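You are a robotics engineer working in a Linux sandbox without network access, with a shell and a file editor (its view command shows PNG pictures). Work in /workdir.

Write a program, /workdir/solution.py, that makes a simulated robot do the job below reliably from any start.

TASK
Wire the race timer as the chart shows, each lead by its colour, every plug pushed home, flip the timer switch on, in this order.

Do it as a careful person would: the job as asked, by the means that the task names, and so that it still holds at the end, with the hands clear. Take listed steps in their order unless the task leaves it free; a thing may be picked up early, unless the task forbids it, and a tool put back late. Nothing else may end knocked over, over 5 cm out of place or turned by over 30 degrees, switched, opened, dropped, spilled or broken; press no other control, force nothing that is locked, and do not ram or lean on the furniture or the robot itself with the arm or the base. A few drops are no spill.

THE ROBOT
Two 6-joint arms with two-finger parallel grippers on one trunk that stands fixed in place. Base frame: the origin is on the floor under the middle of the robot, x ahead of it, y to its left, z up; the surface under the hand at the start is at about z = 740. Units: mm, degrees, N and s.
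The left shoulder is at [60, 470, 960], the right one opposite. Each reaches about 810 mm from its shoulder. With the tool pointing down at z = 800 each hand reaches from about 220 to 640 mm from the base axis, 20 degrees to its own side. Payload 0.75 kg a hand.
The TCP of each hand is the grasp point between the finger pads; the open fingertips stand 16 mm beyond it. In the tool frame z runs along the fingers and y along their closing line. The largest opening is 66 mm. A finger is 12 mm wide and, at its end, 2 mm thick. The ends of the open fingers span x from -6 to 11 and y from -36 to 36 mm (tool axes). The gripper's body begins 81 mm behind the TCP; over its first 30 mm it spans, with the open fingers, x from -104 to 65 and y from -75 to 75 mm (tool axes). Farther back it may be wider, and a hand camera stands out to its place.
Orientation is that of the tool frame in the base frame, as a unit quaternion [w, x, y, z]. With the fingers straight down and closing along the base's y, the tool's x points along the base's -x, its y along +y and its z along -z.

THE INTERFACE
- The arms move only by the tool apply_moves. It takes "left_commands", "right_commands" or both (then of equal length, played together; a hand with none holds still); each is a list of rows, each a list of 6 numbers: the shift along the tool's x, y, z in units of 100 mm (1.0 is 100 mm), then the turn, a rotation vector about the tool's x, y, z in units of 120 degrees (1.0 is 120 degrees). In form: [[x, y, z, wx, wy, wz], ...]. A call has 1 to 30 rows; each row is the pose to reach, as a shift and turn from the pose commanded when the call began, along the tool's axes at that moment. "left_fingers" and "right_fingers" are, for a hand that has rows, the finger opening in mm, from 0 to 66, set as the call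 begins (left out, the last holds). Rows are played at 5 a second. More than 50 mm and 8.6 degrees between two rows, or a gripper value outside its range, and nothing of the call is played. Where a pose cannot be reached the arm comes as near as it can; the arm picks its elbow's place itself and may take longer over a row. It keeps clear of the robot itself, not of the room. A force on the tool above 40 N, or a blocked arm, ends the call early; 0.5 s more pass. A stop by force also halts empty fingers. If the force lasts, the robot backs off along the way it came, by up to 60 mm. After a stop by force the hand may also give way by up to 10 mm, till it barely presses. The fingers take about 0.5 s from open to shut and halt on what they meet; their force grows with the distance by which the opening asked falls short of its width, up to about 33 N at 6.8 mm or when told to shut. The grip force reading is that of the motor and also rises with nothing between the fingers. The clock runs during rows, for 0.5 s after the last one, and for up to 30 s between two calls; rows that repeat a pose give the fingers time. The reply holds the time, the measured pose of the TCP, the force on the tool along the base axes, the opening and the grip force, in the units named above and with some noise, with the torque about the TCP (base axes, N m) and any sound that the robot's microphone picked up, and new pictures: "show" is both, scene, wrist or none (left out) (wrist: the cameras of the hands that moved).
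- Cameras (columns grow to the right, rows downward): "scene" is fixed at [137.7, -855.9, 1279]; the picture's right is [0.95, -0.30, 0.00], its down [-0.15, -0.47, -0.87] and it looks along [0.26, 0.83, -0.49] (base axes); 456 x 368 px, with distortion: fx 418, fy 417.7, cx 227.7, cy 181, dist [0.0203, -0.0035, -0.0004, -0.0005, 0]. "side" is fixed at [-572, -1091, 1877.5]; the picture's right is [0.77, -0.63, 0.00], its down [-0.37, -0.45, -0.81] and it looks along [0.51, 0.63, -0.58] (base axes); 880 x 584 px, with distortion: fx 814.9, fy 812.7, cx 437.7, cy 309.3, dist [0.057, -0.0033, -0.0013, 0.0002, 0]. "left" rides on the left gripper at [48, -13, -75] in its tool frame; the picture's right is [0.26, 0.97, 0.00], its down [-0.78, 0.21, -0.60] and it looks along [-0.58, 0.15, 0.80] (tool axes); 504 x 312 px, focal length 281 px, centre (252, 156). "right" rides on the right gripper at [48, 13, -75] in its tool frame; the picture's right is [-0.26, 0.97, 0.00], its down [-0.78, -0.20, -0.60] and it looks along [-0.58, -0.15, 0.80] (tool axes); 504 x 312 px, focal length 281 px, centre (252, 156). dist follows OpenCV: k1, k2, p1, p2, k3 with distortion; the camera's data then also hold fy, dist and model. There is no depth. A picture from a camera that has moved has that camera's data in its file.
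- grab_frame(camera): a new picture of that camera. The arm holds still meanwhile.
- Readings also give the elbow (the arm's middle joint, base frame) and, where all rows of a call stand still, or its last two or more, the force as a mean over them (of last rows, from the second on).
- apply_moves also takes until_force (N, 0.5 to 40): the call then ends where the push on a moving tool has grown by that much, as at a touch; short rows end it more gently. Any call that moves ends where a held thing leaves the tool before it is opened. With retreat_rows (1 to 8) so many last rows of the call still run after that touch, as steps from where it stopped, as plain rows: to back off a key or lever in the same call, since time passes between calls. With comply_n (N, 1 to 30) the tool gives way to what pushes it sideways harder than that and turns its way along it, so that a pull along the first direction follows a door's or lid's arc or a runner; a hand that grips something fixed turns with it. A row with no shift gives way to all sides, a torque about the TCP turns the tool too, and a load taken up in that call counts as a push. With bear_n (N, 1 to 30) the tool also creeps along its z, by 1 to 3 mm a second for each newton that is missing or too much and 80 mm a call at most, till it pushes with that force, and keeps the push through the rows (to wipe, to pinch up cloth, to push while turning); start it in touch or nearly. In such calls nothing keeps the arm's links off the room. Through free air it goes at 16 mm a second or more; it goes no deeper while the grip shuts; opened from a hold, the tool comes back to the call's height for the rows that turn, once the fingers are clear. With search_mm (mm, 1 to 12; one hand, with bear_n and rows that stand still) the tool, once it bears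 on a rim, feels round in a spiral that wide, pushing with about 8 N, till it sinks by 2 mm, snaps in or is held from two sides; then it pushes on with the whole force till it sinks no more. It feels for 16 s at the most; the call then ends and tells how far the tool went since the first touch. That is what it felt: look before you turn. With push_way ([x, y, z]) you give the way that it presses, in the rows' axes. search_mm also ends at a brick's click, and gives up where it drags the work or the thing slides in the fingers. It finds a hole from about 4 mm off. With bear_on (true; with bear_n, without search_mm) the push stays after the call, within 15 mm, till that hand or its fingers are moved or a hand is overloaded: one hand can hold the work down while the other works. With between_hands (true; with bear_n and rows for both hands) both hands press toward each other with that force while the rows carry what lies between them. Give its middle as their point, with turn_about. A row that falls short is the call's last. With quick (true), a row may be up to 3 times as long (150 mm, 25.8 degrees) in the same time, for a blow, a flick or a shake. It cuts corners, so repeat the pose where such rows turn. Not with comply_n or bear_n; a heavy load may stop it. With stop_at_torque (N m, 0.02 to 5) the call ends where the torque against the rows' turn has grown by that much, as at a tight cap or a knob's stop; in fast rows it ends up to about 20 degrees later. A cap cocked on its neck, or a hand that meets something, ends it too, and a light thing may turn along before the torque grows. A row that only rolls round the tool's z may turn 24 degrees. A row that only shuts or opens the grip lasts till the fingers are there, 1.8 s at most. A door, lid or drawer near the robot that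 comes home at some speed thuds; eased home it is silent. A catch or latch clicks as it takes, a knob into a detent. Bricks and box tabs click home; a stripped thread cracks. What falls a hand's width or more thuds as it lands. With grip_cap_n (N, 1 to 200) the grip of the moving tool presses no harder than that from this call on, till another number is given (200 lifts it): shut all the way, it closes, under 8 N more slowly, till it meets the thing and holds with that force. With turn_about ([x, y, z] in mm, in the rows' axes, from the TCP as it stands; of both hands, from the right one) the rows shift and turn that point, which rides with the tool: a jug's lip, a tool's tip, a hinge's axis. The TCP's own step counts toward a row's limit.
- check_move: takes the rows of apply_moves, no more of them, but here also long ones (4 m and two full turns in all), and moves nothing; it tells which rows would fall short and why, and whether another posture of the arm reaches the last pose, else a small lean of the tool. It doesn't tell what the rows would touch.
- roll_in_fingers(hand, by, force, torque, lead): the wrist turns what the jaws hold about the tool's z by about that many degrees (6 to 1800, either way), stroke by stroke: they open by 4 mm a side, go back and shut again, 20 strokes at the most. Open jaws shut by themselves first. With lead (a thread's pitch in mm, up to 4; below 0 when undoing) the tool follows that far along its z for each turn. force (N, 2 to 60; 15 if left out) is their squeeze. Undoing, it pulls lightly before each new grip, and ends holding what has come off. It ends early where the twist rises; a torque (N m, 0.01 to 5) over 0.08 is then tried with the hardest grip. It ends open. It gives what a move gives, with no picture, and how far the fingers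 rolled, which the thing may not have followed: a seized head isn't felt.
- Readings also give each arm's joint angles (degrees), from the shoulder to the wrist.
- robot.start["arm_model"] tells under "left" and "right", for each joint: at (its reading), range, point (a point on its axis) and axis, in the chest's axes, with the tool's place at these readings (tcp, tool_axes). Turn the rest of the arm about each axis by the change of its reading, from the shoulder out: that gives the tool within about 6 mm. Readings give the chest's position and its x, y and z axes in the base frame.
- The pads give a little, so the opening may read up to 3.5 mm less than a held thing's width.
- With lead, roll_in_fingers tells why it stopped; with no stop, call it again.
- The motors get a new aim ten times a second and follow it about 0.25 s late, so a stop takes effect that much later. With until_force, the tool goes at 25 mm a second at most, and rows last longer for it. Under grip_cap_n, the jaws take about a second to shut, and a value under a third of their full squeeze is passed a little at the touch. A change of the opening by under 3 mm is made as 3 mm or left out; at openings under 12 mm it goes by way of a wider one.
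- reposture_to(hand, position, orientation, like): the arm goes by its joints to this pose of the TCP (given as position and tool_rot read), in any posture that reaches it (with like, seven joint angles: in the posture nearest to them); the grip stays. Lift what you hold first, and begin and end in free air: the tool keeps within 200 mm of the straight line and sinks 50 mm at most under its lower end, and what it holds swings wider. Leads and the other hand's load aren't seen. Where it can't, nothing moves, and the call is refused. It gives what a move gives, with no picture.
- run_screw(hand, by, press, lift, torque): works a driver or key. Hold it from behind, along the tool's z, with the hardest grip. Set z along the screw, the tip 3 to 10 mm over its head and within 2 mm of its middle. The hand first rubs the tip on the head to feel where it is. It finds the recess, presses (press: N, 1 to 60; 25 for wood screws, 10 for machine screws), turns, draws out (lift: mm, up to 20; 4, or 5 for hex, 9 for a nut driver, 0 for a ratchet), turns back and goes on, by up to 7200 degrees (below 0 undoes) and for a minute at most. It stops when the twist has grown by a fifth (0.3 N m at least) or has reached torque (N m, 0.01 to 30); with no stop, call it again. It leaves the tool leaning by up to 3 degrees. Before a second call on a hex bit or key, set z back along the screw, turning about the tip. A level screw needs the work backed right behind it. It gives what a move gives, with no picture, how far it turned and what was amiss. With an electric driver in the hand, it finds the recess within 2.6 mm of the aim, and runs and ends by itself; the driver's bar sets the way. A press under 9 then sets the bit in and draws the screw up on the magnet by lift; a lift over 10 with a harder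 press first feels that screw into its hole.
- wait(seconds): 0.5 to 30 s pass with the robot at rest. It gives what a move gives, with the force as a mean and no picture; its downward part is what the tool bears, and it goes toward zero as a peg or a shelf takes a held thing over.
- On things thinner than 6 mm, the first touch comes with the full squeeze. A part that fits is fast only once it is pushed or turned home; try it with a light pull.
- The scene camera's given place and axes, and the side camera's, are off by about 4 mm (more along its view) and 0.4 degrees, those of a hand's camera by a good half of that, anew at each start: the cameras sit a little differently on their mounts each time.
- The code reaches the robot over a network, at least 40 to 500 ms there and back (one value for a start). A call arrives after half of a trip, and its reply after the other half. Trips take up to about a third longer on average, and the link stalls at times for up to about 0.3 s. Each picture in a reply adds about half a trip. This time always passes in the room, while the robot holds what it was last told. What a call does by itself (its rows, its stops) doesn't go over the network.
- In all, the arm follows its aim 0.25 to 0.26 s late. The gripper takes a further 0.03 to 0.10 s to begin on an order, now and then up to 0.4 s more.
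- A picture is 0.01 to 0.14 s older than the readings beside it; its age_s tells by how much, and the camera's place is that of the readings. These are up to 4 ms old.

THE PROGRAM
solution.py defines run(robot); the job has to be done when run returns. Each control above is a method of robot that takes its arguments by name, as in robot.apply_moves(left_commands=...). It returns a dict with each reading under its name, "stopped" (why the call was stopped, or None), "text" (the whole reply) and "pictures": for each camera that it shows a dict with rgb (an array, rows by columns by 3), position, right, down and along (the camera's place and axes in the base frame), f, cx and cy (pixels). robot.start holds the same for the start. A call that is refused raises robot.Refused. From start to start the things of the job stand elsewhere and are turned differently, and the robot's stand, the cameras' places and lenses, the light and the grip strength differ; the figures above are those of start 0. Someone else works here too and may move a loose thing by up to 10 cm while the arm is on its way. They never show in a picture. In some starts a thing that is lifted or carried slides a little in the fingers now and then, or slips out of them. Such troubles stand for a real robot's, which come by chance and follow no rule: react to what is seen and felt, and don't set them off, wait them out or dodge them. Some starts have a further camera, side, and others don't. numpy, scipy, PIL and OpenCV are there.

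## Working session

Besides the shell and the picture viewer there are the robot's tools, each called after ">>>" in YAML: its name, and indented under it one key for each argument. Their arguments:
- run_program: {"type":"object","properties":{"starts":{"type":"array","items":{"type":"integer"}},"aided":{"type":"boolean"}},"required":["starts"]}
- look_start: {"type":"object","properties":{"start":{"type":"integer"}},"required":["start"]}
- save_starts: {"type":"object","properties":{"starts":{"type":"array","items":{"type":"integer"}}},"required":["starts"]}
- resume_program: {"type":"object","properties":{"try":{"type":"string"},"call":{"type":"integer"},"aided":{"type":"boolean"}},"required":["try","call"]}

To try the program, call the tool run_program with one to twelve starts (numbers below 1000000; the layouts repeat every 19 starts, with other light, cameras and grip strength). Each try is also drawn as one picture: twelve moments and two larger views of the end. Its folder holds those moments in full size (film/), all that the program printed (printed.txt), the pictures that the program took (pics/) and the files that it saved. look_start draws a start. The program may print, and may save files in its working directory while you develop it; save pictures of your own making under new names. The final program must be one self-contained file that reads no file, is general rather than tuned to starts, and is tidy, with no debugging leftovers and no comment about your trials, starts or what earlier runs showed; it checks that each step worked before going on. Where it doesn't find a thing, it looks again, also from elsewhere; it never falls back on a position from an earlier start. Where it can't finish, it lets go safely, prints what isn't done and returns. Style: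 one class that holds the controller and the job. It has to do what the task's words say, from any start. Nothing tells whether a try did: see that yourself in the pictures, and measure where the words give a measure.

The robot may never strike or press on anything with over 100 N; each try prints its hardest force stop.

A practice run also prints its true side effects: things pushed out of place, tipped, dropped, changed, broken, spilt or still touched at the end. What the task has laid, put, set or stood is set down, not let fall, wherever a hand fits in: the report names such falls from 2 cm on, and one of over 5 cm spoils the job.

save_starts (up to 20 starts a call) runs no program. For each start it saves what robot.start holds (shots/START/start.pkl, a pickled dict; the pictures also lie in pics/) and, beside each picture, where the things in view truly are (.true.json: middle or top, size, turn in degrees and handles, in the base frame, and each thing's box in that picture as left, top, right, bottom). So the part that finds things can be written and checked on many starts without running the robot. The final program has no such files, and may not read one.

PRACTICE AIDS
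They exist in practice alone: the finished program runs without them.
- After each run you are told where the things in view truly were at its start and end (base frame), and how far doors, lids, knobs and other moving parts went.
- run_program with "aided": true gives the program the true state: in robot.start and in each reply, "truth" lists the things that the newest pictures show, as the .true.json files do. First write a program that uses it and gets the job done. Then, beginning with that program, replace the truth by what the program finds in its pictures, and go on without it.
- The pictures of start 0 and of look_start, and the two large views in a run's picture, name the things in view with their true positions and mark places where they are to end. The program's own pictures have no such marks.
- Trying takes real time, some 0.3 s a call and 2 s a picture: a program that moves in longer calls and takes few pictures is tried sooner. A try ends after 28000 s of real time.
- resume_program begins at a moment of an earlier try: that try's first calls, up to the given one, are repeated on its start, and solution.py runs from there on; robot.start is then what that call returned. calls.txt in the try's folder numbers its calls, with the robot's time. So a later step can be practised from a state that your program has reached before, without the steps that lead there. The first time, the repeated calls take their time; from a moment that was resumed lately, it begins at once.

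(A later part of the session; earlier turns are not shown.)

```bash
cd /workdir; cat parts/e_job.py
```

```text
    # ------------------------------------------------------------ looking for plugs

    def look(self, hand):
        """Note the loose plugs and cords that a hand's camera shows. Gives the view and these plugs."""
        view = self.view(hand, 12)
        self.take_bearings(view)
        table = table_map(view, box_bounds() + self.plugged_blocks())
        if table is None:
            return view, []
        plugs = find_plugs(view, table)
        known = [old for old in self.loose if not wholly_seen(table, old["pose"])] + plugs
        self.loose = []
        for plug in sorted(known, key=lambda plug: -plug["quality"]):
            if not any(same_plug(plug, other) for other in self.loose):
                self.loose.append(plug)
        first = np.round(table["corner"] - MAP_LOW).astype(int)
        window = tuple(map(slice, first, first + table["seen"].shape))
        for colour, likeness in table["likeness"].items():
            self.cords[colour][window] = np.where(table["seen"], likeness, self.cords[colour][window])
        return view, plugs

    def look_down(self, hand, x, y, heading=0):
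        self.use(hand)
        self.travel(hand, [heading_pose((x, y, 205), heading) @ tool_pose((-70, 0, 0), 0, -20)], 150, fingers=66)
        self.look(hand)

    def survey(self, hand):
        for y in TABLE_STATIONS:
            self.look_down(hand, -120, SIDE[hand] * y)

    def empty_sockets(self, colour):
        """The empty sockets of a lead, the outer one first."""
        names = [name for name in SOCKETS if SOCKETS[name][1] == colour and name not in self.filled]
        return sorted(names, key=lambda name: -abs(SOCKETS[name][0]))

    def loose_plugs(self, colour, quality):
        """The plugs of a lead that are believed to lie on the table."""
        anchors = [socket_place(name) for name in self.filled if SOCKETS[name][1] == colour]
        plugs = []
        for plug in self.loose:
            if plug["colour"] == colour and plug["quality"] >= quality and len(anchors) < 2:
                if all(np.linalg.norm(plug["pose"][:3, 3] - anchor) < LENGTHS[colour] + 40 for anchor in anchors):
                    plugs.append(plug)
                    anchors.append(plug["pose"][:3, 3])
        return plugs

    def find(self, colour):
        """Look for a loose plug of a lead: where it should be, then along the table, then from other angles."""
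        x, y = self.whereabouts[colour]
        places = sorted((side * station for side in SIDE.values() for station in TABLE_STATIONS),
                        key=lambda station: abs(station - y))
        looks = [(np.clip(x + 30, -140, -90), np.clip(y, -480, 480), 0, SURE)]
        looks += [(-120, station, 0, SURE) for station in sorted(set(places), key=places.index)]
        looks += [(-90, station + 50, 30 * np.sign(-station - 1), 0.7) for station in sorted(set(places), key=places.index)]
        for x, y, heading, quality in looks:
            if self.loose_plugs(colour, quality):
                break
            middle = place(inverse(self.base_pose()), (x, y, 0))[1]
            self.look_down(self.hand if SIDE[self.hand] * middle > -60 else HANDS[int(middle < 0)], x, y, heading)
        if not self.loose_plugs(colour, 0.6):
            raise RuntimeError("no loose %s plug is in sight" % colour)
        return self.loose_plugs(colour, SURE) or self.loose_plugs(colour, 0.6)

    # ------------------------------------------------------------ planning

    def strain(self, hand, tool, opening):
        """How awkward a pose of the tool is: zero if at ease, above 10 if out of the question."""
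        room = joint_room(self.rough_angles(hand, tool))
        if room < 5:
            return 20.0 - room
        clearance = self.clearance(tool, opening)
        return (max(0, 25 - room) / 10) ** 2 + (max(0, 12 - clearance) / 4) ** 2 + 10 * (clearance < 2)

    def grips(self, hand, plug):
        """For each tilt, the cost of taking a plug with a hand, and the best lean for it."""
        return {tilt: min((self.strain(hand, lying(plug) @ hold_pose(tilt, lean), 30) + 0.12 * abs(lean), lean)
                          for lean in (0, -10, 10)) for tilt in TILTS}

    def pushes(self, hand, socket):
        """For each tilt, the cost of pushing a plug into a socket with a hand."""
        plug = plug_at(SOCKETS[socket][1], socket_place(socket) + 5 * INWARD)
        return {tilt: self.strain(hand, plug @ hold_pose(tilt), 13) + ((tilt - 20) / 14) ** 2 for tilt in TILTS}

    def direct_cost(self, plug, pushes):
        """The least cost of taking a plug and pushing it in, given each hand's costs of pushing."""
        return min(cost + pushes[hand][tilt] for hand in HANDS for tilt, (cost, _) in self.grips(hand, plug).items())

    def best_move(self, plugs):
        """The cheapest way on with a lead: one of its plugs into a socket, or to a handier place."""
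        colour = plugs[0]["colour"]
        sockets, moves = self.empty_sockets(colour), []
        for hand in HANDS:
            pushes = {socket: self.pushes(hand, socket) for socket in sockets}
            for plug in plugs:
                place_cost = min(plug["crowding"], 3) + abs(plug["pose"][1, 3] - SOCKETS[sockets[0]][0]) / 150
                for tilt, (cost, lean) in self.grips(hand, plug["pose"]).items():
                    move = {"plug": plug, "hand": hand, "tilt": tilt, "lean": lean, "socket": None}
                    cost += place_cost + sum(
                        1 + (failed["hand"] == hand) + (failed["tilt"] == tilt)
                        for failed in self.failures if same_plug(failed["plug"], plug))
                    moves.append(dict(move, cost=cost + 4.5 + abs(tilt - 15) / 20))
                    for rank, socket in enumerate(sockets):
                        moves.append(dict(move, cost=cost + pushes[socket][tilt] + 4 * rank, socket=socket))
        return min(moves, key=lambda move: move["cost"])

    def next_lead(self):
        """The lead to go on with: one that is begun, or one that is free and whose loop will cover no other plug."""
        def cost(colour):
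            failures = sum(failed["plug"]["colour"] == colour for failed in self.failures)
            plugs = self.loose_plugs(colour, SURE)
            if colour == self.lead or len(self.empty_sockets(colour)) == 1:
                return 2.0 * failures - 3
            low, high = sorted(y for y, wanted in SOCKETS.values() if wanted == colour)
            covered = [plug for other in waiting if other != colour for plug in self.loose_plugs(other, SURE)
                       if low - 25 < plug["pose"][1, 3] < high + 25 and plug["pose"][0, 3] > 20 - LENGTHS[colour] / 2]
            crowding = min(self.best_move(plugs)["plug"]["crowding"], 3) if plugs else 2
            return 2.0 * failures + len(covered) + crowding + LENGTHS[colour] / 400

        waiting = [colour for colour in PLUGS if self.empty_sockets(colour)]
        return min(waiting, key=cost) if waiting else None

    # ------------------------------------------------------------ taking and putting down

    def measure(self, view, colour, plug, spreads, reaches):
        step, _, fitting, _ = fit_plug(view, colour, plug, np.diag(np.square(spreads)), np.zeros(6), reaches)
        return plug @ nudge(np.eye(4), step), fitting

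    def measure_grip(self, view):
        """Find how the plug sits in the fingers."""
        bare = dict(view, hidden=np.zeros_like(view["hidden"]))
        plug, fitting = self.measure(bare, self.held, view["tool"] @ self.grip, (4, 1, 3, 0.5, 3, 0.5), (9, 7, 5, 3, 2, 2))
        view["held"] = (plug, fitting)
        if fitting > 0.4:
            step = offset(np.eye(4), inverse(view["tool"] @ self.grip) @ plug)
            self.grip = self.grip @ nudge(np.eye(4), step * (1, 0, 1, 0, 1, 0))

    def pick(self, move):
        """Take a plug off the table by the sides of its body."""
        hand, colour, hold = move["hand"], move["plug"]["colour"], hold_pose(move["tilt"], move["lean"])
        plug, width = lying(move["plug"]["pose"]), PLUGS[colour][0]
        self.use(hand)
        above = min((plug @ shifted(hold, x=-back, z=rise) for back, rise in ((40, 80), (20, 80), (0, 70), (20, 110))),
                    key=lambda tool: round(self.strain(hand, tool, 66) / 3))
        self.travel(hand, [above], 100, fingers=66)
        view, plugs = self.look(hand)
        near = [seen for seen in plugs if same_plug(seen, move["plug"]) and seen["colour"] == colour
                and abs(wrap(heading_of(seen["pose"]) - heading_of(plug))) < 30]
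        if not near:
            raise RuntimeError("the %s plug is not where it was seen" % colour)
        plug = self.measure(view, colour, near[0]["pose"], (4, 4, 4, 4, 4, 5), (5, 3, 2, 2))[0]
        self.run_up(hand, shifted(lying(plug) @ hold, z=20), -UP, 40, fingers=width + 17)
        view = self.view(hand, 3)
        closer, fitting = self.measure(view, colour, plug, (4, 4, 3, 3, 3, 3), (9, 7, 5, 3, 2, 2))
        view["held"] = (closer, fitting)
        plug = closer if fitting > 0.5 else plug
        self.run_up(hand, shifted(lying(plug) @ hold, z=-2.5), -UP, 40, fingers=width + 11, free=False)
        self.grip = inverse(hold_pose(move["tilt"]))
        self.play(hand, [self.aims[hand]] * 4, fingers=0)
        if abs(self.opening(hand) - (width - 1.2)) > 1.8:
            raise RuntimeError("the fingers shut to %.1f mm on the %s plug" % (self.opening(hand), colour))
        self.held = colour
        self.loose = [other for other in self.loose if other["colour"] != colour]
        self.whereabouts[colour] = plug[:2, 3]
        if not self.glide(hand, shifted(self.aims[hand], z=CARRY_HEIGHT - 8), 12):
            raise RuntimeError("the %s plug was lost while it was lifted" % colour)
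        self.measure_grip(self.view(hand))

    def carry(self, hand, plugs):
        """Take the held plug through poses."""
        tools = [plug @ inverse(self.grip) for plug in plugs]
        self.travel(hand, tools, min(tool[2, 3] for tool in tools), 22)

    def held_plug(self, hand):
        return self.tool(hand) @ self.grip

    def way_out(self, hand):
        """The held plug's pose once it is drawn back from the boxes."""
        plug = lying(self.held_plug(hand))
        return shifted(plug, x=min(0, -95 - plug[0, 3]), z=CARRY_HEIGHT - plug[2, 3])

    def put_down(self, hand, plug):
        colour, tool = self.held, plug @ inverse(self.grip)
        self.run_up(hand, shifted(tool, z=-2.5), -UP, 35, free=False)
        self.held = None
        self.play(hand, [self.aims[hand]] * 3, fingers=PLUGS[colour][0] + 13)
        self.glide(hand, shifted(self.aims[hand], z=70), 15)
        self.loose.append({"colour": colour, "pose": plug, "quality": SURE, "crowding": 0.0})
        self.whereabouts[colour] = plug[:2, 3]

    def clutter(self, plug, colour):
        """How much of other leads lies round a place."""
        table = {"corner": MAP_LOW}
        return sum(on_map(table, cords, plug, np.arange(-30, 31, 2), np.arange(-24, 25, 2)).sum() * (0.3 if other == "grey" else 1)
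                   for other, cords in self.cords.items() if other != colour) / 25

    def shift_plug(self, hand, trailing):
        """Lay the held plug down where it is easily taken for its socket."""
        colour, start = self.held, self.way_out(hand)
        sockets = self.empty_sockets(colour)
        pushes = {other: self.pushes(other, sockets[0]) for other in HANDS}
        places = []
        for x in (LANE - 25, LANE, LANE + 35, LANE + 70):
            for y in np.arange(-240.0, 241.0, 40.0):
                away = np.degrees(np.arctan2(y - trailing[1], x - trailing[0]))
                taut = len(sockets) == 1 and np.hypot(x - trailing[0], y - trailing[1]) > LENGTHS[colour] - 50
                for swing in () if taut else (-30, 0, 30):
                    plug = heading_pose((x, y, BODY_HEIGHT / 2), away + swing)
                    cost = self.strain(hand, plug @ inverse(self.grip), 26) + self.clutter(plug, colour)
                    places.append((cost + abs(swing) / 60 + abs(x - LANE) / 100, plug))
        places = sorted(places, key=lambda entry: entry[0])[:60]
        plug = min(places, key=lambda entry: entry[0] + self.direct_cost(entry[1], pushes)
                   + abs(entry[1][1, 3] - start[1, 3]) / 500)[1]
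        self.carry(hand, [start, shifted(plug, z=CARRY_HEIGHT - plug[2, 3])])
        self.put_down(hand, plug)
        self.trailing[colour] = dragged(trailing, [start[:2, 3], plug[:2, 3]], LENGTHS[colour])

    def draw_lead(self, hand, socket, trailing):
        """Poses for the held plug that draw the lead's other plug to where it is easily taken for its socket."""
        colour, start = self.held, self.way_out(hand)
        other = next(name for name in self.empty_sockets(colour) if name != socket)
        pushes = {either: self.pushes(either, other) for either in HANDS}
        side, end = np.sign(SOCKETS[socket][0] - trailing[1]), np.array([-95.0, SOCKETS[socket][0]])
        ways = []
        for y in np.arange(0, 330, 40) * side + end[1]:
            turning = min((heading_pose((LANE, y, CARRY_HEIGHT), side * heading) for heading in (75, 45, 15)),
                          key=lambda plug: round(self.strain(hand, plug @ inverse(self.grip), 13)))
            entry = start[:2, 3] + (LANE - start[0, 3], side * min(abs(LANE - start[0, 3]), side * (y - start[1, 3])))
            stops = [pose((*entry, CARRY_HEIGHT), start[:3, :3]), turning]
            path = [start[:2, 3]] + [stop[:2, 3] for stop in stops]
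            rest = dragged(trailing, path, LENGTHS[colour])
            cost = np.mean([min(6, self.direct_cost(heading_pose((rest[0], rest[1] - side * short, BODY_HEIGHT / 2), -90 * side), pushes))
                            for short in (0, 35)])
            cost += sum(self.strain(hand, stop @ inverse(self.grip), 13) for stop in stops[1:]) + abs(y - end[1]) / 300
            if abs(y) < 540 and side * (y - start[1, 3]) > 0:
                ways.append((cost + min(2, self.clutter(heading_pose((*rest, 0), 90), colour)) / 2, stops, rest))
        _, stops, self.whereabouts[colour] = min(ways, key=lambda way: way[0], default=(0, [], trailing))
        return stops

    # ------------------------------------------------------------ plugging in

    def tip(self, hand):
        return place(self.held_plug(hand), tip_of(self.held))

    def bring_tip(self, hand, tip, free):
        self.run_up(hand, plug_at(self.held, tip) @ inverse(self.grip), INWARD, 22, free=free)

    def sight_socket(self, hand, socket):
        """Measure the held plug and its socket in one picture. Gives whether the socket was seen."""
        view = self.view(hand, 1)
        self.measure_grip(view)
        return socket in (self.take_bearings(view) or ())

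    def line_up(self, hand, socket):
        """Bring the plug to rest a little way before its socket."""
        before = socket_place(socket) - 16 * INWARD
        for _ in range(4):
            self.bring_tip(hand, before, True)
            if self.sight_socket(hand, socket) and np.linalg.norm(self.tip(hand) - before) < 4:
                return

    def feel_face(self, hand, socket):
        """Touch the box below the socket: one camera alone does not tell well how far off it is."""
        for depth in (6, 12):
            self.bring_tip(hand, socket_place(socket) + (depth, 0, -5 - HOLES[self.held][1]), False)
            tool, jacobian = self.true_tool(hand, self.reading(hand))
            tip = self.tip(hand)
            if tip[0] < depth - 2.5:
                row = jacobian[0] + np.radians(np.cross(jacobian[3:].T, tip - tool[:3, 3])[:, 0])
                self.felt = tip[0]
                self.learn(row[None], -tip[:1], np.array([[1 / 0.3 ** 2]]))
                self.sight_socket(hand, socket)
                return
        raise RuntimeError("the plug did not touch the box below the %s socket" % socket)

    def push(self, hand):
        """Push the plug on with a growing force. Gives how deep its pin went, and whether it snapped in."""
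        pin = PLUGS[self.held][1]
        start, aim = self.tip(hand)[0], self.holding_aim(hand, INWARD)
        point = place(self.grip, tip_of(self.held))
        snapped = False
        for force in (4, 8, 11, 14, 16, 18, 21, 24, 28, 32):
            advance = max(0, self.tip(hand)[0] - start) * (self.base_pose()[:3, :3].T @ INWARD)
            moved = self.glide(hand, self.loaded(hand, shifted(aim, *advance), point, force * INWARD), 8)
            snapped = any(sound in self.reply["text"] for sound in ("snap", "click"))
            depth = self.tip(hand)[0]
            self.pushed.append((force, depth, snapped))
            if snapped or not moved or (force >= 8 and depth < 2.5) or (force >= 18 and depth > pin + 1):
                break
        self.glide(hand, shifted(self.reading(hand), z=SAG / 2), 14)
        return depth, snapped

    def insert(self, hand, socket):
        """Put the held plug into its socket and push it home."""
        colour, hole = self.held, socket_place(socket)
        self.line_up(hand, socket)
        self.feel_face(hand, socket)
        for y, z in ((0, 0), (0, 1.2), (0, -1.2), (1.3, 0), (-1.3, 0), (0, 2.4), (0, -2.4)):
            self.bring_tip(hand, hole + (3, y + 0.6 * SIDE[hand], z + 0.2), False)
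            self.pushed = [(0, self.tip(hand)[0], False)]
            depth, snapped = self.push(hand)
            if snapped or depth > PLUGS[colour][1] - 1.5:
                self.held = None
                self.play(hand, [self.aims[hand]] * 3, fingers=PLUGS[colour][0] + 12)
                self.glide(hand, shifted(self.aims[hand], x=-20, z=45), 12)
                self.filled.add(socket)
                return
            self.glide(hand, shifted(self.aims[hand], x=-25), 8)
            self.line_up(hand, socket)
        raise RuntimeError("the %s plug did not go into the %s socket" % (colour, socket))

    def advance(self, colour):
        """Make one move with a lead."""
        plugs = self.find(colour)
        move = self.best_move(plugs)
        hand, socket = move["hand"], move["socket"]
        others = [plug["pose"][:2, 3] for plug in plugs if plug is not move["plug"]]
        others += [(-30, SOCKETS[name][0]) for name in self.filled if SOCKETS[name][1] == colour]
        behind = place(move["plug"]["pose"], (-LENGTHS[colour], 0, 0))[:2]
        trailing = np.array(others[0] if others else self.trailing.get(colour, behind))
        self.failures.append(move)
        self.pick(move)
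        if socket is None:
            self.shift_plug(hand, trailing)
        else:
            stops = self.draw_lead(hand, socket, trailing) if len(self.empty_sockets(colour)) == 2 else []
            before = plug_at(colour, socket_place(socket) + (-65, 0, CARRY_HEIGHT - SOCKET_HEIGHT))
            self.carry(hand, [self.way_out(hand)] + stops + [before])
            self.insert(hand, socket)
        self.failures.pop()

    def let_go(self):
        """After a setback, lay down what is held and bring the hand up."""
        hand = self.hand
        self.glide(hand, shifted(self.reading(hand), z=SAG), 14)
        if self.held and self.opening(hand) > 8:
            plug = self.way_out(hand)
            self.carry(hand, [plug])
            self.put_down(hand, shifted(plug, z=BODY_HEIGHT / 2 - CARRY_HEIGHT))
        else:
            if self.held:
                self.whereabouts[self.held] = self.held_plug(hand)[:2, 3]
            self.held = None
            self.play(hand, [self.aims[hand]] * 3, fingers=max(28, self.opening(hand)))
            self.glide(hand, shifted(self.aims[hand], z=max(0, 90 - self.tool(hand)[2, 3])), 15)

    def wire(self):
        for _ in range(40):
            self.lead = self.next_lead()
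            if self.lead is None:
                return
            try:
                self.advance(self.lead)
            except RuntimeError as setback:
                print("Setback:", setback)
                self.let_go()
```

```bash
cd /workdir; cat solution.py; cat tmp/devjob.py; cat tmp/f.py; cat tmp/t4.py; cat tmp/t5.py; cat tmp/v.py; cat tmp/zoom.py; ls runs | tail; ls runs/016_start0; cat runs/016_start0/trace.txt | head -120
```

```text
import sys; sys.path.insert(0,'/workdir/tmp')
from devjob import *
def run(robot):
    j=Dev(robot)
    try:
        j.calibrate()
        j.log([int(100*v['fit'][1]/max(1,v['fit'][2])) for v in j.views if 'fit' in v],[j.mounts[h][:3,3]-j.given_mounts[h][:3,3] for h in HANDS])
        for _ in range(6):
            j.lead=j.next_lead()
            try: j.advance(j.lead)
            except RuntimeError as e: j.let_go()
    finally: j.save()
import sys, pickle, time; sys.path.insert(0,'/workdir')
from core import *
np.set_printoptions(precision=1,suppress=True,linewidth=200)
class Spy:
    def __init__(s,robot): s.r=robot; s.start=robot.start; s.Refused=robot.Refused; s.truth=robot.start.get('truth'); s.n=0
    def grab_frame(s,**k):
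        s.n+=1; r=s.r.grab_frame(**k); s.truth=r.get('truth'); return r
    def apply_moves(s,**k): s.n+=1; return s.r.apply_moves(**k)
    def wait(s,**k): s.n+=1; return s.r.wait(**k)
class Dev(RaceTimerJob):
    def __init__(s,robot,state=None):
        robot=Spy(robot)
        if state:
            s.__dict__.update(pickle.load(open(state,'rb'))); s.robot=robot; robot.n=s.ncall
            if 'left_position' in robot.start: s.reply=robot.start
        else: super().__init__(robot); s.truth0=robot.start.get('truth')
        s.views=[]; s.calls=[]; s.talk=False
    def mark(s,name):
        s.ncall=s.robot.n
        print('MARK',name,'t',s.reply['clock'],'call',s.ncall)
        d={k:v for k,v in s.__dict__.items() if k not in('robot','views','calls')}; d['reply']={k:v for k,v in s.reply.items() if k!='pictures'}
        pickle.dump(d,open(name+'.pkl','wb'))
    def view(s,hand,*a,**k):
        v=super().view(hand,*a,**k); v['tag']=sys._getframe(1).f_code.co_name; v['open']=s.opening(hand); v['clock']=s.reply['clock']; v['base']=s.base_pose(); v['truth']=s.robot.truth; v['call']=s.robot.n; s.views.append(v); return v
    def play(s,hand,aims,fingers=None):
        ok=super().play(hand,aims,fingers); r=s.reply
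        extra=[l for l in r['text'].split('\n') if not l.startswith(('left','right','chest','clock'))]
        s.calls.append((hand,s.aims[hand],s.reading(hand),s.tool(hand),{k:v for k,v in r.items() if k not in('pictures','truth')},s.robot.n))
        if s.talk or not ok:
            print(f"  #{s.robot.n} {r['clock']:.1f}",hand[0],'aim-read',offset(s.reading(hand),s.aims[hand])[:3],'true',s.tool(hand)[:3,3],'F',r[hand+'_force'],'w',s.opening(hand),extra)
        return ok
    def truth(s):
        return s.robot.grab_frame(camera='side').get('truth',[])
    def save(s):
        V=[]
        for w in s.views:
            w={k:v for k,v in w.items() if k not in('even','maps')}; w['hidden']=np.packbits(w['hidden']); V.append(w)
        pickle.dump(dict(views=V,calls=s.calls,errors=s.errors,cov=s.covariance,base=s.base,mounts=s.mounts,given=s.given_mounts,truth=s.truth0),open('log.pkl','wb'))
    def origin(s):
        sw=[t for t in s.truth0 if 'switch' in t['name']][0]['centre']; return np.array([sw[0]-48,sw[1]+47,740])
    def true_plugs(s,colour,T=None):
        return [(np.array(t['centre'])-s.origin(),t.get('yaw'),t.get('tilt')) for t in (T or s.truth()) if t['name']==colour+' plug']
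    def log(s,*a): print(f"[{s.reply['clock']:.0f} #{s.robot.n} v{len(s.views)-1}]",*a,file=open('trace.txt','a'))
    def near(s,colour,p):
        T=s.robot.truth
        if not T: return None
        c=[(np.array(t['centre'])-s.origin(),t.get('yaw'),t.get('tilt')) for t in T if t['name']==colour+' plug']
        return min(c,key=lambda c:np.linalg.norm(c[0]-p)) if c else None
    def advance(s,colour):
        s.step=getattr(s,'step',0)+1; s.ncall=s.robot.n
        d={k:v for k,v in s.__dict__.items() if k not in('robot','views','calls')}; d['reply']={k:v for k,v in s.reply.items() if k!='pictures'}
        pickle.dump(d,open(f's{s.step}.pkl','wb'))
        s.log('STEP',s.step,colour)
        try: super().advance(colour)
        except RuntimeError as e: s.log('  SETBACK',e); raise
    def pick(s,m):
        P=m['plug']['pose']; s.log('  pick',m['hand'],'t',m['tilt'],'lean',m['lean'],'->',m['socket'],'cost %.1f q %.2f crowd %.1f'%(m['cost'],m['plug']['quality'],m['plug']['crowding']),P[:2,3],'%.0f'%heading_of(P))
        super().pick(m); v=s.views[-1]
        s.log('  held w',s.opening(m['hand']),'fit %.2f %.2f'%(s.views[-2]['held'][1],v['held'][1]),'grip',offset(np.eye(4),hold_pose(m['tilt'])@s.grip)[[0,2,4]],'truth',s.near(s.held,P[:3,3]))
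    def put_down(s,hand,plug):
        super().put_down(hand,plug); s.log('  put',plug[:2,3],'%.0f'%heading_of(plug))
    def draw_lead(s,hand,socket,trailing):
        r=super().draw_lead(hand,socket,trailing); s.log('  draw',trailing,[p[:2,3] for p in r],'->',s.whereabouts[s.held]); return r
    def sight_socket(s,hand,socket):
        t0=s.tip(hand); g=s.grip; r=super().sight_socket(hand,socket); v=s.views[-1]; H=socket_place(socket); P=s.held_plug(hand)
        n=s.near(s.held,H)
        s.log('   sight',sys._getframe(1).f_code.co_name,r,'tip',t0-H,'->',s.tip(hand)-H,'dgrip',offset(np.eye(4),inverse(g)@s.grip)[[0,2,4]],'fit %.2f'%v['held'][1],v['fit'][1],v['fit'][2],'true',None if n is None else (n[0]-H+((36+PLUGS[s.held][1])/2,0,0),n[1]+90,n[2]))
        return r
    def feel_face(s,hand,socket):
        super().feel_face(hand,socket); s.log('   felt %.1f'%s.felt)
    def push(s,hand):
        r=super().push(hand); s.log('   push',' '.join(f"{f}:{d:.1f}{'S'*k}" for f,d,k in s.pushed),s.reply['stopped']); return r
    def insert(s,hand,socket):
        c=s.held; super().insert(hand,socket); s.view(hand); n=s.near(c,socket_place(socket)); s.log('  IN',socket,None if n is None else (n[0]-socket_place(socket),n[1]+90,n[2]))
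import sys; sys.path.insert(0,'/workdir')
from core import *; import pickle, time
from PIL import Image
np.set_printoptions(precision=1,suppress=True,linewidth=200)
def load(run):
    D=pickle.load(open(f'/workdir/runs/{run}/log.pkl','rb'))
    for v in D['views']:
        v['even']=cv2.GaussianBlur(16 * np.sqrt(v['rgb'].astype(np.float32) + 4), (0, 0), 0.7)
        v['hidden']=np.unpackbits(v['hidden'])[:312*504].reshape(312,504)>0
    if D['truth']:
        sw=[t for t in D['truth'] if 'switch' in t['name']][0]['centre']; D['O']=np.array([sw[0]-48,sw[1]+47,740])
    return D
def draw(v,colour,P,z=4,h=62):
    c=project(v,P[:3,3]); M=np.array([[z,0,-z*(c[0]-h)],[0,z,-z*(c[1]-h)]])
    im=cv2.warpAffine((255*(v['rgb']/255.)**.7).astype(np.uint8),M,(int(2*h*z),int(2*h*z)),flags=cv2.INTER_CUBIC)
    pts=plug_edges(colour,place(inverse(P),v['pose'][:3,3]))[0]
    for u in project(v,place(P,np.vstack([pts[::2],[(13+PLUGS[colour][1],0,0)]]))): cv2.circle(im,tuple(np.round(M@np.r_[u,1]).astype(int)),1,(255,0,255),-1)
    return im
def sheet(ims,n,path='/workdir/tmp/z.png'):
    ims=list(ims)
    while len(ims)%n and len(ims)>n: ims.append(ims[0]*0)
    Image.fromarray(np.vstack([np.hstack(ims[i:i+n]) for i in range(0,len(ims),n)])).save(path)
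COL={'red':(255,0,0),'blue':(0,80,255),'yellow':(255,220,0),'black':(255,0,255),'grey':(0,255,0)}
def boxes(v,cam=None):
    cam=v['pose'] if cam is None else cam
    im=(255*(v['rgb']/255.)**.7).astype(np.uint8); im[v['hidden']]//=2
    for u in project(v,np.vstack([box_edges(cam,4)[0]]+[socket_place(n) for n in SOCKETS]),cam):
        if abs(u).max()<1e3: cv2.circle(im,tuple(np.round(u).astype(int)),1,(255,0,255),-1)
    return im
from f import *
run=sys.argv[1]; D=pickle.load(open(f'../runs/{run}/log.pkl','rb'))
for rng in sys.argv[2:]:
    a,b=map(int,rng.split('-')); T0=None
    for h,aim,rd,T,r,n in D['calls']:
        if a<=n<=b:
            if T0 is None: T0=T
            d=offset(T0,T); tip=place(T@inverse(T0),T0[:3,3]+(25,0,-10))-(T0[:3,3]+(25,0,-10))
            print(n,'tip',tip,'rot',d[3:],'aim',offset(rd,aim)[:3],'F',r[h+'_force'],'T',r[h+'_ft_torque'],'w',r[h+'_gripper_width'],'z %.1f'%T[2,3],r['stopped'] and 'STOP')
    print()
print([k for k in r if not k.startswith(('left','right'))])
from f import *
np.set_printoptions(precision=2)
for run in sys.argv[1:]:
    D=pickle.load(open(f'../runs/{run}/log.pkl','rb')); seg=[]; segs=[]
    for h,aim,rd,T,r,n in D['calls']:
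        sh=np.array([60,470*SIDE[h],960.]); q=backward(sh,rd); t,pts,ax=forward(sh,q); F=-np.array(r[h+'_force']); M=-np.array(r[h+'_ft_torque'])
        if T[0,3]>-32 and T[2,3]<62 and F[0]>3 and not r['stopped']: seg.append((n,h,backward(sh,aim)-q,np.cross(ax,t[:3,3]-pts)@F/1000+ax@M,q,F))
        else:
            if len(seg)>5: segs.append(seg)
            seg=[]
    for s in segs:
        X=np.array([a[2] for a in s]); Y=np.array([a[3] for a in s]); K=[];C=[];R=[]
        for j in range(6): c=np.polyfit(X[:,j],Y[:,j],1); K.append(c[0]); C.append(-c[1]/c[0]); R.append(np.std(np.polyval(c,X[:,j])-Y[:,j]))
        print(run[4:],s[0][1][0],s[0][0],'K',np.array(K)[:5],'dq0',np.array(C)[:5],'res',np.array(R)[:5],'q',s[0][4].round()[:5])
import sys,pickle,numpy as np,cv2
from PIL import Image
D=pickle.load(open(sys.argv[1]+'/log.pkl','rb')); V=D['views']
sel=[V[int(a)] for a in sys.argv[2:]]
ims=[]
for a,v in zip(sys.argv[2:],sel):
    im=(255*(v['rgb']/255.)**.7).astype(np.uint8).copy(); cv2.putText(im,f"{a} {v['tag']} {v['clock']:.0f}",(2,305),0,.45,(255,0,255)); ims.append(im)
while len(ims)%3 and len(ims)>3: ims.append(ims[0]*0)
Image.fromarray(np.vstack([np.hstack(ims[i:i+3]) for i in range(0,len(ims),3)])).save('/workdir/tmp/z.png')
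import sys,pickle,numpy as np,cv2
from PIL import Image
D=pickle.load(open(sys.argv[1]+'/log.pkl','rb')); V=D['views']
idx=[int(a) for a in sys.argv[2:]] or range(len(V)); ims=[]
for a in idx:
    v=V[a]; c=(252 if v['hand']=='right' else 252); im=(255*(v['rgb'][50:230,c-60:c+60]/255.)**.8).astype(np.uint8)
    im=cv2.resize(im,None,fx=2.5,fy=2.5,interpolation=cv2.INTER_CUBIC); cv2.putText(im,f"{a} {v['tag']}",(2,14),0,.5,(255,0,255)); ims.append(im)
n=6
while len(ims)%n and len(ims)>n: ims.append(ims[0]*0)
Image.fromarray(np.vstack([np.hstack(ims[i:i+n]) for i in range(0,len(ims),n)])).save('/workdir/tmp/z.png')
015_start21
015_start22
015_start24
015_start27
015_start30
015_start31
015_start37
016_start0
016_start21
016_start3
calls.txt
film
film.png
log.pkl
pics
printed.txt
s1.pkl
s2.pkl
s3.pkl
s4.pkl
s5.pkl
s6.pkl
solution.py
trace.txt
[74 #41 v19] [75, 75, 81, 61, 0, 76, 82, 67, 66, 82, 72, 76, 82, 42, 73, 68, 79, 73] [array([-0. ,  0.1, -2. ]), array([-0.8, -1.8,  3.3])]
[74 #41 v19] STEP 1 black
[74 #41 v19]   pick right t 14 lean 0 -> None cost 6.6 q 0.97 crowd 0.0 [-193.2 -130.9] 111
[90 #49 v22]   held w 12.9 fit 1.00 0.85 grip [-0.6 -2.8  1.3] truth (array([-197., -134.,   35.]), 21.0, 90)
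[101 #53 v22]   put [-200.    0.] 75
[101 #53 v22] STEP 2 black
[101 #53 v22]   pick left t 20 lean 0 -> battery cost 1.2 q 0.80 crowd 0.0 [-200.    0.] 75
[121 #62 v25]   held w 11.8 fit 0.77 0.82 grip [-7.7 -1.4  0.9] truth (array([-207.,    5.,   22.]), -15.0, 91)
[121 #62 v25]   draw [-130.9 -276.5] [array([-200. ,    9.2]), array([-200. ,  214.9])] -> [-166.5  -68.1]
[130 #65 v26]    sight line_up False tip [-17.    0.2   1.7] -> [-16.9   0.6   4. ] dgrip [-0.4 -0.1 -0.1] fit 0.80 68 83 true (array([-18. ,   1.1,   5. ]), -1.0, 90)
[134 #67 v27]    sight line_up True tip [-16.5  -0.4  -0.4] -> [-16.8  -0.   -0.5] dgrip [-0.1  0.1 -0.7] fit 0.82 54 72 true (array([-18. ,   0.1,   1. ]), -1.0, 90)
[137 #69 v28]    sight feel_face False tip [  0.2  -0.6 -10.2] -> [ 0.4 -0.6 -9.9] dgrip [ 0.2 -0.  -0.9] fit 0.89 32 84 true (array([ 0. ,  0.1, -8. ]), -1.0, 88)
[137 #69 v28]    felt 1.4
[152 #80 v28]    push 0:0.7 4:1.7 8:2.8 11:3.8 14:4.9 16:5.7 18:7.1 21:7.2 24:7.2 28:6.6 None
[156 #83 v29]    sight line_up True tip [-15.3  -0.    0.4] -> [-14.9  -0.2   0.1] dgrip [-0.2 -0.1  1.6] fit 0.83 46 75 true (array([-15. ,   0.1,   2. ]), -1.0, 88)
[163 #87 v29]    push 0:1.7 4:1.8 8:2.3 None
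[168 #90 v30]    sight line_up True tip [-16.8  -0.6   0.8] -> [-16.7  -0.5   0.1] dgrip [0.1 0.  0.8] fit 0.79 50 77 true (array([-17. ,   0.1,   2. ]), -1.0, 88)
[183 #101 v30]    push 0:1.1 4:2.1 8:4.5 11:5.9 14:6.5 16:7.6 18:7.7 21:7.8 24:7.9 28:7.4 None
[187 #104 v31]    sight line_up True tip [-15.5  -0.7  -1.2] -> [-15.3  -0.6  -1.1] dgrip [ 0.  -0.1  0.2] fit 0.88 60 76 true (array([-16. ,   0.1,   1. ]), 0.0, 88)
[194 #108 v31]    push 0:1.5 4:1.7 8:1.7 None
[199 #111 v32]    sight line_up True tip [-16.1   0.4   0.7] -> [-16.1   0.4   1.1] dgrip [ 0.   0.1 -0.2] fit 0.86 65 81 true (array([-17. ,   1.1,   3. ]), 0.0, 89)
[215 #123 v32]    push 0:1.0 4:2.4 8:5.2 11:6.1 14:6.7 16:7.8 18:7.9 21:8.0 24:8.1 28:8.2 32:7.7 None
[220 #126 v33]    sight line_up False tip [-15.8   1.1  -0.6] -> [-15.5   1.2  -0.4] dgrip [-0.  -0.1 -0.2] fit 0.85 66 79 true (array([-17. ,   2.1,   1. ]), 0.0, 89)
[223 #128 v34]    sight line_up True tip [-15.4  -1.2  -0.4] -> [-15.3  -1.   -1.1] dgrip [ 0.3 -0.1  0.3] fit 0.89 61 78 true (array([-17. ,  -0.9,   2. ]), 0.0, 88)
[230 #132 v34]    push 0:1.6 4:1.7 8:1.8 None
[235 #135 v35]    sight line_up True tip [-16.7   0.3  -0.1] -> [-16.9   0.4   0.2] dgrip [-0.2  0.1 -0.4] fit 0.86 60 76 true (array([-18. ,   1.1,   3. ]), -1.0, 89)
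[250 #147 v35]    push 0:1.6 4:2.0 8:3.0 11:4.3 14:5.7 16:6.8 18:7.9 21:8.0 24:8.1 28:8.1 32:7.7 None
[255 #150 v36]    sight line_up True tip [-15.3   0.5  -0. ] -> [-15.2   0.4   0.4] dgrip [-0.  -0.  -0.1] fit 0.86 64 81 true (array([-16. ,   1.1,   3. ]), -1.0, 88)
[255 #150 v36]   SETBACK the black plug did not go into the battery socket
[264 #155 v36]   put [-95.  175.8] -0
[264 #155 v36] STEP 3 black
[264 #155 v36]   pick left t 14 lean 0 -> battery cost 0.3 q 0.80 crowd 0.0 [-95.  175.8] -0
[275 #161 v38]   SETBACK the fingers shut to 17.1 mm on the black plug
[279 #164 v38] STEP 4 black
[279 #164 v38]   pick left t 20 lean 0 -> battery cost 2.6 q 0.99 crowd 0.0 [-96.2 175.9] -1
[293 #172 v41]   held w 11.8 fit 0.98 0.70 grip [-3.3 -3.  -0.7] truth (array([-101.,  181.,   27.]), -89.0, 87)
[293 #172 v41]   draw [-130.9 -276.5] [array([-200. ,  214.9]), array([-200. ,  214.9])] -> [-124.6  -59.9]
[306 #176 v42]    sight line_up True tip [-18.3  -0.2  -0.1] -> [-17.8  -0.2   0.2] dgrip [ 0.4 -0.7  0.5] fit 0.77 50 65 true (array([-21. ,   0.1,   4. ]), 1.0, 88)
[309 #178 v43]    sight feel_face False tip [ 0.6 -1.6 -7.8] -> [ 0.4 -1.5 -7.3] dgrip [-0.2  0.7  1. ] fit 0.73 44 83 true (array([ 0. , -0.9, -5. ]), 0.0, 89)
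[309 #178 v43]    felt 3.5
[316 #182 v43]    push 0:1.5 4:1.6 8:1.5 None
[321 #185 v44]    sight line_up True tip [-16.6  -0.   -0.3] -> [-15.9  -0.   -0.1] dgrip [-0.1 -0.7 -1.5] fit 0.74 40 70 true (array([-17. ,   0.1,   2. ]), 1.0, 90)
[334 #195 v44]    push 0:1.5 4:2.1 8:3.3 11:4.2 14:5.5 16:6.3 18:6.8 21:7.1 24:11.0S None
[338 #198 v45]   IN battery (array([-14. ,   0.1,   1. ]), 0.0, 87)
[338 #198 v45] STEP 5 black
[342 #200 v46]   pick left t 20 lean 0 -> timer power cost 0.3 q 0.97 crowd 0.0 [-236.2   38.6] -136
[357 #206 v48]   SETBACK the fingers shut to 2.3 mm on the black plug
[361 #209 v48] STEP 6 grey
[361 #209 v48]   pick left t 14 lean 0 -> None cost 7.1 q 0.89 crowd 0.0 [-52.1 212.4] -72
[375 #217 v51]   held w 16.7 fit 0.81 0.65 grip [-2.4  4.9 -1.5] truth (array([-54., 216.,  28.]), -162.0, 89)
[388 #221 v51]   put [-200.  -40.] -67
```

```bash
cd /workdir/tmp; export OMP_NUM_THREADS=1 OPENBLAS_NUM_THREADS=1; python t4.py 016_start0 68-80 91-101 186-196; cat ../runs/016_start3/trace.txt | grep -v sight | cut -c1-220
```

```text
68 tip [0. 0. 0.] rot [0. 0. 0.] aim [5.9 1.  0.8] F [-8.7, 3.4, 2.0] T [-0.06, -0.05, -0.03] w 11.8 z 42.5 None
70 tip [-0.8  1.   9.3] rot [-0.3  0.7  0. ] aim [ 3.7  0.6 -0.6] F [-5.4, 3.0, 0.3] T [-0.05, -0.08, -0.05] w 11.8 z 52.1 None
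71 tip [0.2 1.2 9.2] rot [-0.3  0.8  0. ] aim [7.3 4.1 1.6] F [-8.0, 2.7, -1.1] T [-0.01, -0.04, -0.03] w 11.8 z 52.1 None
72 tip [1.3 0.9 8.7] rot [-0.3  0.7  0. ] aim [13.9  8.5  5.2] F [-10.9, 2.0, -0.8] T [0.08, 0.14, 0.0] w 11.8 z 51.6 None
73 tip [2.3 0.9 9.1] rot [-0.4  0.7 -0.1] aim [19.1 11.5  7.1] F [-12.8, 1.4, -3.5] T [0.1, 0.12, -0.03] w 11.8 z 52.0 None
74 tip [3.4 0.7 8.8] rot [-0.4  0.7  0. ] aim [24.  15.1  9.8] F [-18.4, 2.8, -1.2] T [-0.03, 0.09, -0.05] w 11.8 z 51.7 None
75 tip [4.2 0.8 8.7] rot [-0.4  0.7  0. ] aim [27.6 17.3 11.5] F [-20.7, 3.8, -0.6] T [-0.04, 0.13, -0.01] w 11.8 z 51.6 None
76 tip [5.5 0.7 8.6] rot [-0.2  0.7 -0.2] aim [30.4 19.7 13.2] F [-26.3, 4.4, -0.3] T [-0.33, -0.06, -0.11] w 11.8 z 51.4 None
77 tip [5.6 0.6 8.5] rot [-0.2  0.7 -0.2] aim [36.5 23.4 15.8] F [-30.8, 6.9, 0.7] T [-0.21, -0.39, -0.08] w 11.8 z 51.3 None
78 tip [5.6 0.5 8.5] rot [-0.2  0.7 -0.2] aim [41.5 27.1 18.3] F [-34.7, 9.0, -1.6] T [-0.59, -0.95, -0.21] w 11.8 z 51.3 None
79 tip [5.1 1.1 8.9] rot [-0.1  0.9 -0.1] aim [0. 0. 0.] F [-4.6, 2.9, 3.4] T [-0.1, -0.44, -0.08] w 11.8 z 51.8 STOP
80 tip [5.  1.1 8.9] rot [-0.2  1.  -0.2] aim [0.1 0.  1.9] F [-2.0, 1.5, -0.3] T [-0.05, -0.37, -0.04] w 11.8 z 51.9 None

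91 tip [0. 0. 0.] rot [0. 0. 0.] aim [ 3.5  1.5 -1.6] F [-8.1, 3.9, 5.5] T [-0.06, -0.1, 0.01] w 11.8 z 51.2 None
92 tip [1.  0.1 0.3] rot [-0.1  0.  -0.1] aim [7.3 4.4 0.3] F [-7.1, 3.3, 0.3] T [0.06, 0.07, 0.0] w 11.8 z 51.5 None
93 tip [3.4 0.1 0. ] rot [-0.2  0.1 -0. ] aim [12.6  8.5  3.6] F [-11.1, 3.6, 2.1] T [-0.04, -0.02, -0.07] w 11.8 z 51.3 None
94 tip [ 4.8 -0.3 -0. ] rot [-0.3  0.2 -0. ] aim [18.6 12.1  6. ] F [-15.6, 4.2, 1.7] T [0.07, 0.22, 0.06] w 11.8 z 51.3 None
95 tip [ 5.4 -0.  -0. ] rot [-0.3  0.2 -0.1] aim [24.3 15.   8.4] F [-19.3, 4.9, -0.4] T [0.0, 0.17, 0.05] w 11.8 z 51.3 None
96 tip [ 6.5 -0.2 -0.4] rot [-0.4  0.3 -0.2] aim [27.1 17.4 10.3] F [-21.9, 5.1, 1.2] T [-0.13, 0.09, 0.0] w 11.8 z 51.0 None
97 tip [ 6.6 -0.3 -0.6] rot [-0.1  0.5  0. ] aim [31.4 19.9 12. ] F [-26.9, 6.7, 5.6] T [0.05, 0.4, 0.06] w 11.8 z 50.9 None
98 tip [ 6.7 -0.3 -0.7] rot [-0.1  0.5  0. ] aim [36.2 23.4 14.6] F [-30.4, 6.8, 4.5] T [-0.1, 0.27, -0.02] w 11.8 z 50.8 None
99 tip [ 6.8 -0.3 -0.8] rot [-0.   0.5  0. ] aim [41.  27.  17.2] F [-35.1, 8.3, 6.1] T [-0.01, 0.31, -0.03] w 11.8 z 50.6 None
100 tip [ 6.3  0.1 -0.2] rot [-0.   0.6 -0.1] aim [0. 0. 0.] F [-2.3, 2.5, 4.5] T [-0.04, -0.12, -0.04] w 11.8 z 51.2 STOP
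101 tip [ 6.3  0.1 -0.2] rot [-0.   0.6 -0.1] aim [0. 0. 2.] F [-2.6, 2.5, 0.4] T [-0.02, -0.13, -0.01] w 11.8 z 51.2 None

186 tip [0. 0. 0.] rot [0. 0. 0.] aim [4.8 1.7 0.3] F [-4.8, 3.2, -0.1] T [-0.05, -0.05, -0.02] w 11.8 z 55.4 None
187 tip [ 0.6  0.2 -0.9] rot [ 0.1  0.2 -0.2] aim [9.5 4.3 3.2] F [-7.8, 3.4, -0.2] T [-0.07, 0.0, -0.06] w 11.8 z 54.6 None
188 tip [ 1.8  0.1 -1.8] rot [-0.2  0.1  0.2] aim [15.6  8.5  7.1] F [-9.3, 2.4, -2.0] T [0.02, 0.22, 0.07] w 11.8 z 53.7 None
189 tip [ 2.7 -0.1 -1.9] rot [-0.   0.2 -0.3] aim [21.  11.7  9.6] F [-13.3, 2.3, -4.1] T [0.02, 0.13, -0.05] w 11.8 z 53.5 None
190 tip [ 3.9 -0.1 -2.3] rot [-0.3  0.1 -0.3] aim [25.7 14.9 12.4] F [-15.1, 1.8, -4.9] T [0.03, 0.28, 0.05] w 11.8 z 53.2 None
191 tip [ 4.7 -0.2 -2.2] rot [-0.1  0.1 -0.2] aim [29.4 17.3 13.9] F [-19.6, 2.7, -5.6] T [-0.08, 0.16, -0.1] w 11.8 z 53.2 None
192 tip [ 5.3 -0.2 -2.3] rot [-0.1  0.1 -0.2] aim [33.1 19.6 15.6] F [-22.5, 4.0, -3.9] T [0.0, 0.16, -0.03] w 11.8 z 53.1 None
193 tip [ 5.6 -0.2 -2.4] rot [-0.1  0.1 -0.2] aim [38.2 23.2 18.1] F [-25.5, 3.8, -5.6] T [-0.07, 0.21, -0.06] w 11.8 z 53.0 None
194 tip [ 9.5 -0.1 -2.3] rot [-0.4 -0.1 -0.3] aim [39.5 26.6 20.6] F [-23.8, 1.5, -7.5] T [0.02, 0.34, -0.03] w 11.8 z 53.1 None
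195 tip [ 9.3  0.5 -2.1] rot [-0.3  0.1 -0.3] aim [ 0.2 -0.5  1.7] F [0.0, 1.2, 2.8] T [0.03, -0.16, 0.0] w 11.8 z 53.3 None
196 tip [ 8.8  0.1 -2.1] rot [-0.4  0.2 -0.4] aim [ 0.7 -0.1  1.6] F [-0.2, -0.4, 0.3] T [-0.08, -0.1, -0.03] w 24.7 z 53.4 None

['stopped', 'text', 'clock', 'chest position', 'chest axes', 'stops so far']
[82 #41 v19] [57, 70, 74, 60, 0, 80, 89, 74, 63, 71, 60, 72, 78, 17, 80, 65, 69, 69] [array([ 2.6,  1.9, -1.8]), array([-1.1, -3.1,  3.1])]
[82 #41 v19] STEP 1 grey
[82 #41 v19]   pick left t 14 lean 0 -> None cost 6.9 q 0.81 crowd 0.0 [-158.7  185.3] -106
[105 #50 v22]   held w 17.1 fit 0.75 0.69 grip [ 0.8 -0.5 -3.6] truth (array([-164.,  188.,   33.]), 166.0, 91)
[117 #54 v22]   put [-200.    0.] -74
[117 #54 v22] STEP 2 grey
[117 #54 v22]   pick right t 8 lean 0 -> screen cost 2.2 q 0.80 crowd 0.0 [-200.    0.] -74
[138 #63 v25]   held w 16.9 fit 0.80 0.95 grip [-0.1  0.9 -1.4] truth (array([-200.,   -1.,   20.]), -171.0, 94)
[138 #63 v25]   draw [-133.8  277.2] [array([-200. ,   -2.6]), array([-200. , -254.5])] -> [-171.7   29.1]
[157 #70 v28]    felt 0.1
[174 #80 v28]    push 0:1.0 4:2.0 8:3.0 11:3.1 14:3.4 16:4.6 18:5.3 21:5.7 24:8.9S None
[177 #83 v29]   IN screen (array([-15. ,   1.5,   0. ]), -5.0, 89)
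[177 #83 v29] STEP 3 grey
[184 #86 v30]   pick right t 20 lean 0 -> timer screen cost 1.2 q 0.94 crowd 0.6 [-138.8    8.2] 50
[204 #95 v33]   held w 16.9 fit 0.87 0.73 grip [-3.7  1.6 -6.7] truth (array([-141.,    1.,   26.]), -41.0, 89)
[215 #100 v35]    felt 0.4
[224 #104 v35]    push 0:-0.2 4:-0.1 8:-0.2 None
[237 #111 v36]    push 0:-0.2 4:0.9 8:2.2 None
[255 #121 v37]    push 0:0.1 4:1.0 8:2.6 11:4.1 14:5.4 16:9.2S None
[259 #124 v38]   IN timer screen (array([-14.,   0.,   0.]), 0.0, 90)
[259 #124 v38] STEP 4 yellow
[259 #124 v38]   pick left t 14 lean -10 -> gate box cost 2.9 q 0.97 crowd 0.2 [-38.6  70.7] 93
[280 #133 v41]   held w 11.9 fit 1.00 0.82 grip [ 2.6 -3.1 -1.5] truth (array([-42.,  79.,  23.]), 1.0, 91)
[280 #133 v41]   draw [ -27.1 -319.6] [array([-200. ,  182.9]), array([-200. ,  429.4])] -> [-120.7   27.1]
[301 #141 v44]    felt 0.2
[318 #153 v44]    push 0:1.9 4:2.5 8:3.9 11:4.5 14:6.7 16:7.0 18:7.4 21:7.7 24:8.7 28:9.9 32:9.8 None
[341 #168 v45]    push 0:1.5 4:3.1 8:4.1 11:7.4 14:8.1 16:8.5 18:9.0 21:9.4 24:9.8 28:11.4 32:11.8 None
[354 #175 v46]    push 0:-0.2 4:-0.2 8:-0.1 None
[366 #182 v47]    push 0:0.9 4:1.2 8:1.6 None
[379 #189 v48]    push 0:1.3 4:2.0 8:2.5 None
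[402 #204 v49]    push 0:2.6 4:3.1 8:3.5 11:3.5 14:3.5 16:3.6 18:3.6 21:3.7 24:3.6 28:5.1 32:11.0 None
[429 #221 v51]    push 0:3.6 4:4.1 8:4.7 11:4.9 14:5.9 16:7.7 18:10.4 21:10.6 24:10.7 28:11.2 32:12.9 None
[432 #224 v52]   IN gate box (array([-18. ,   0.6,  -1. ]), 0.0, 93)
[432 #224 v52] STEP 5 yellow
[436 #226 v53]   pick left t 14 lean 0 -> timer gate cost 0.3 q 0.98 crowd 0.1 [-140.2   32.4] -47
[453 #234 v56]   held w 11.8 fit 0.98 0.91 grip [-0.7 -2.9 -0. ] truth (array([-142.,   36.,   26.]), -137.0, 89)
[464 #239 v58]    felt -0.3
[478 #247 v58]    push 0:1.3 4:1.5 8:5.0 11:8.8 14:9.8 16:10.4 18:14.1S None
[482 #250 v59]   IN timer gate (array([-11.,   0.,   0.]), 0.0, 89)
[482 #250 v59] STEP 6 black
[482 #250 v59]   pick left t 14 lean 10 -> battery cost 3.5 q 0.96 crowd 0.0 [-230.8  -32.8] 96
[488 #252 v60]   SETBACK the black plug is not where it was seen
```

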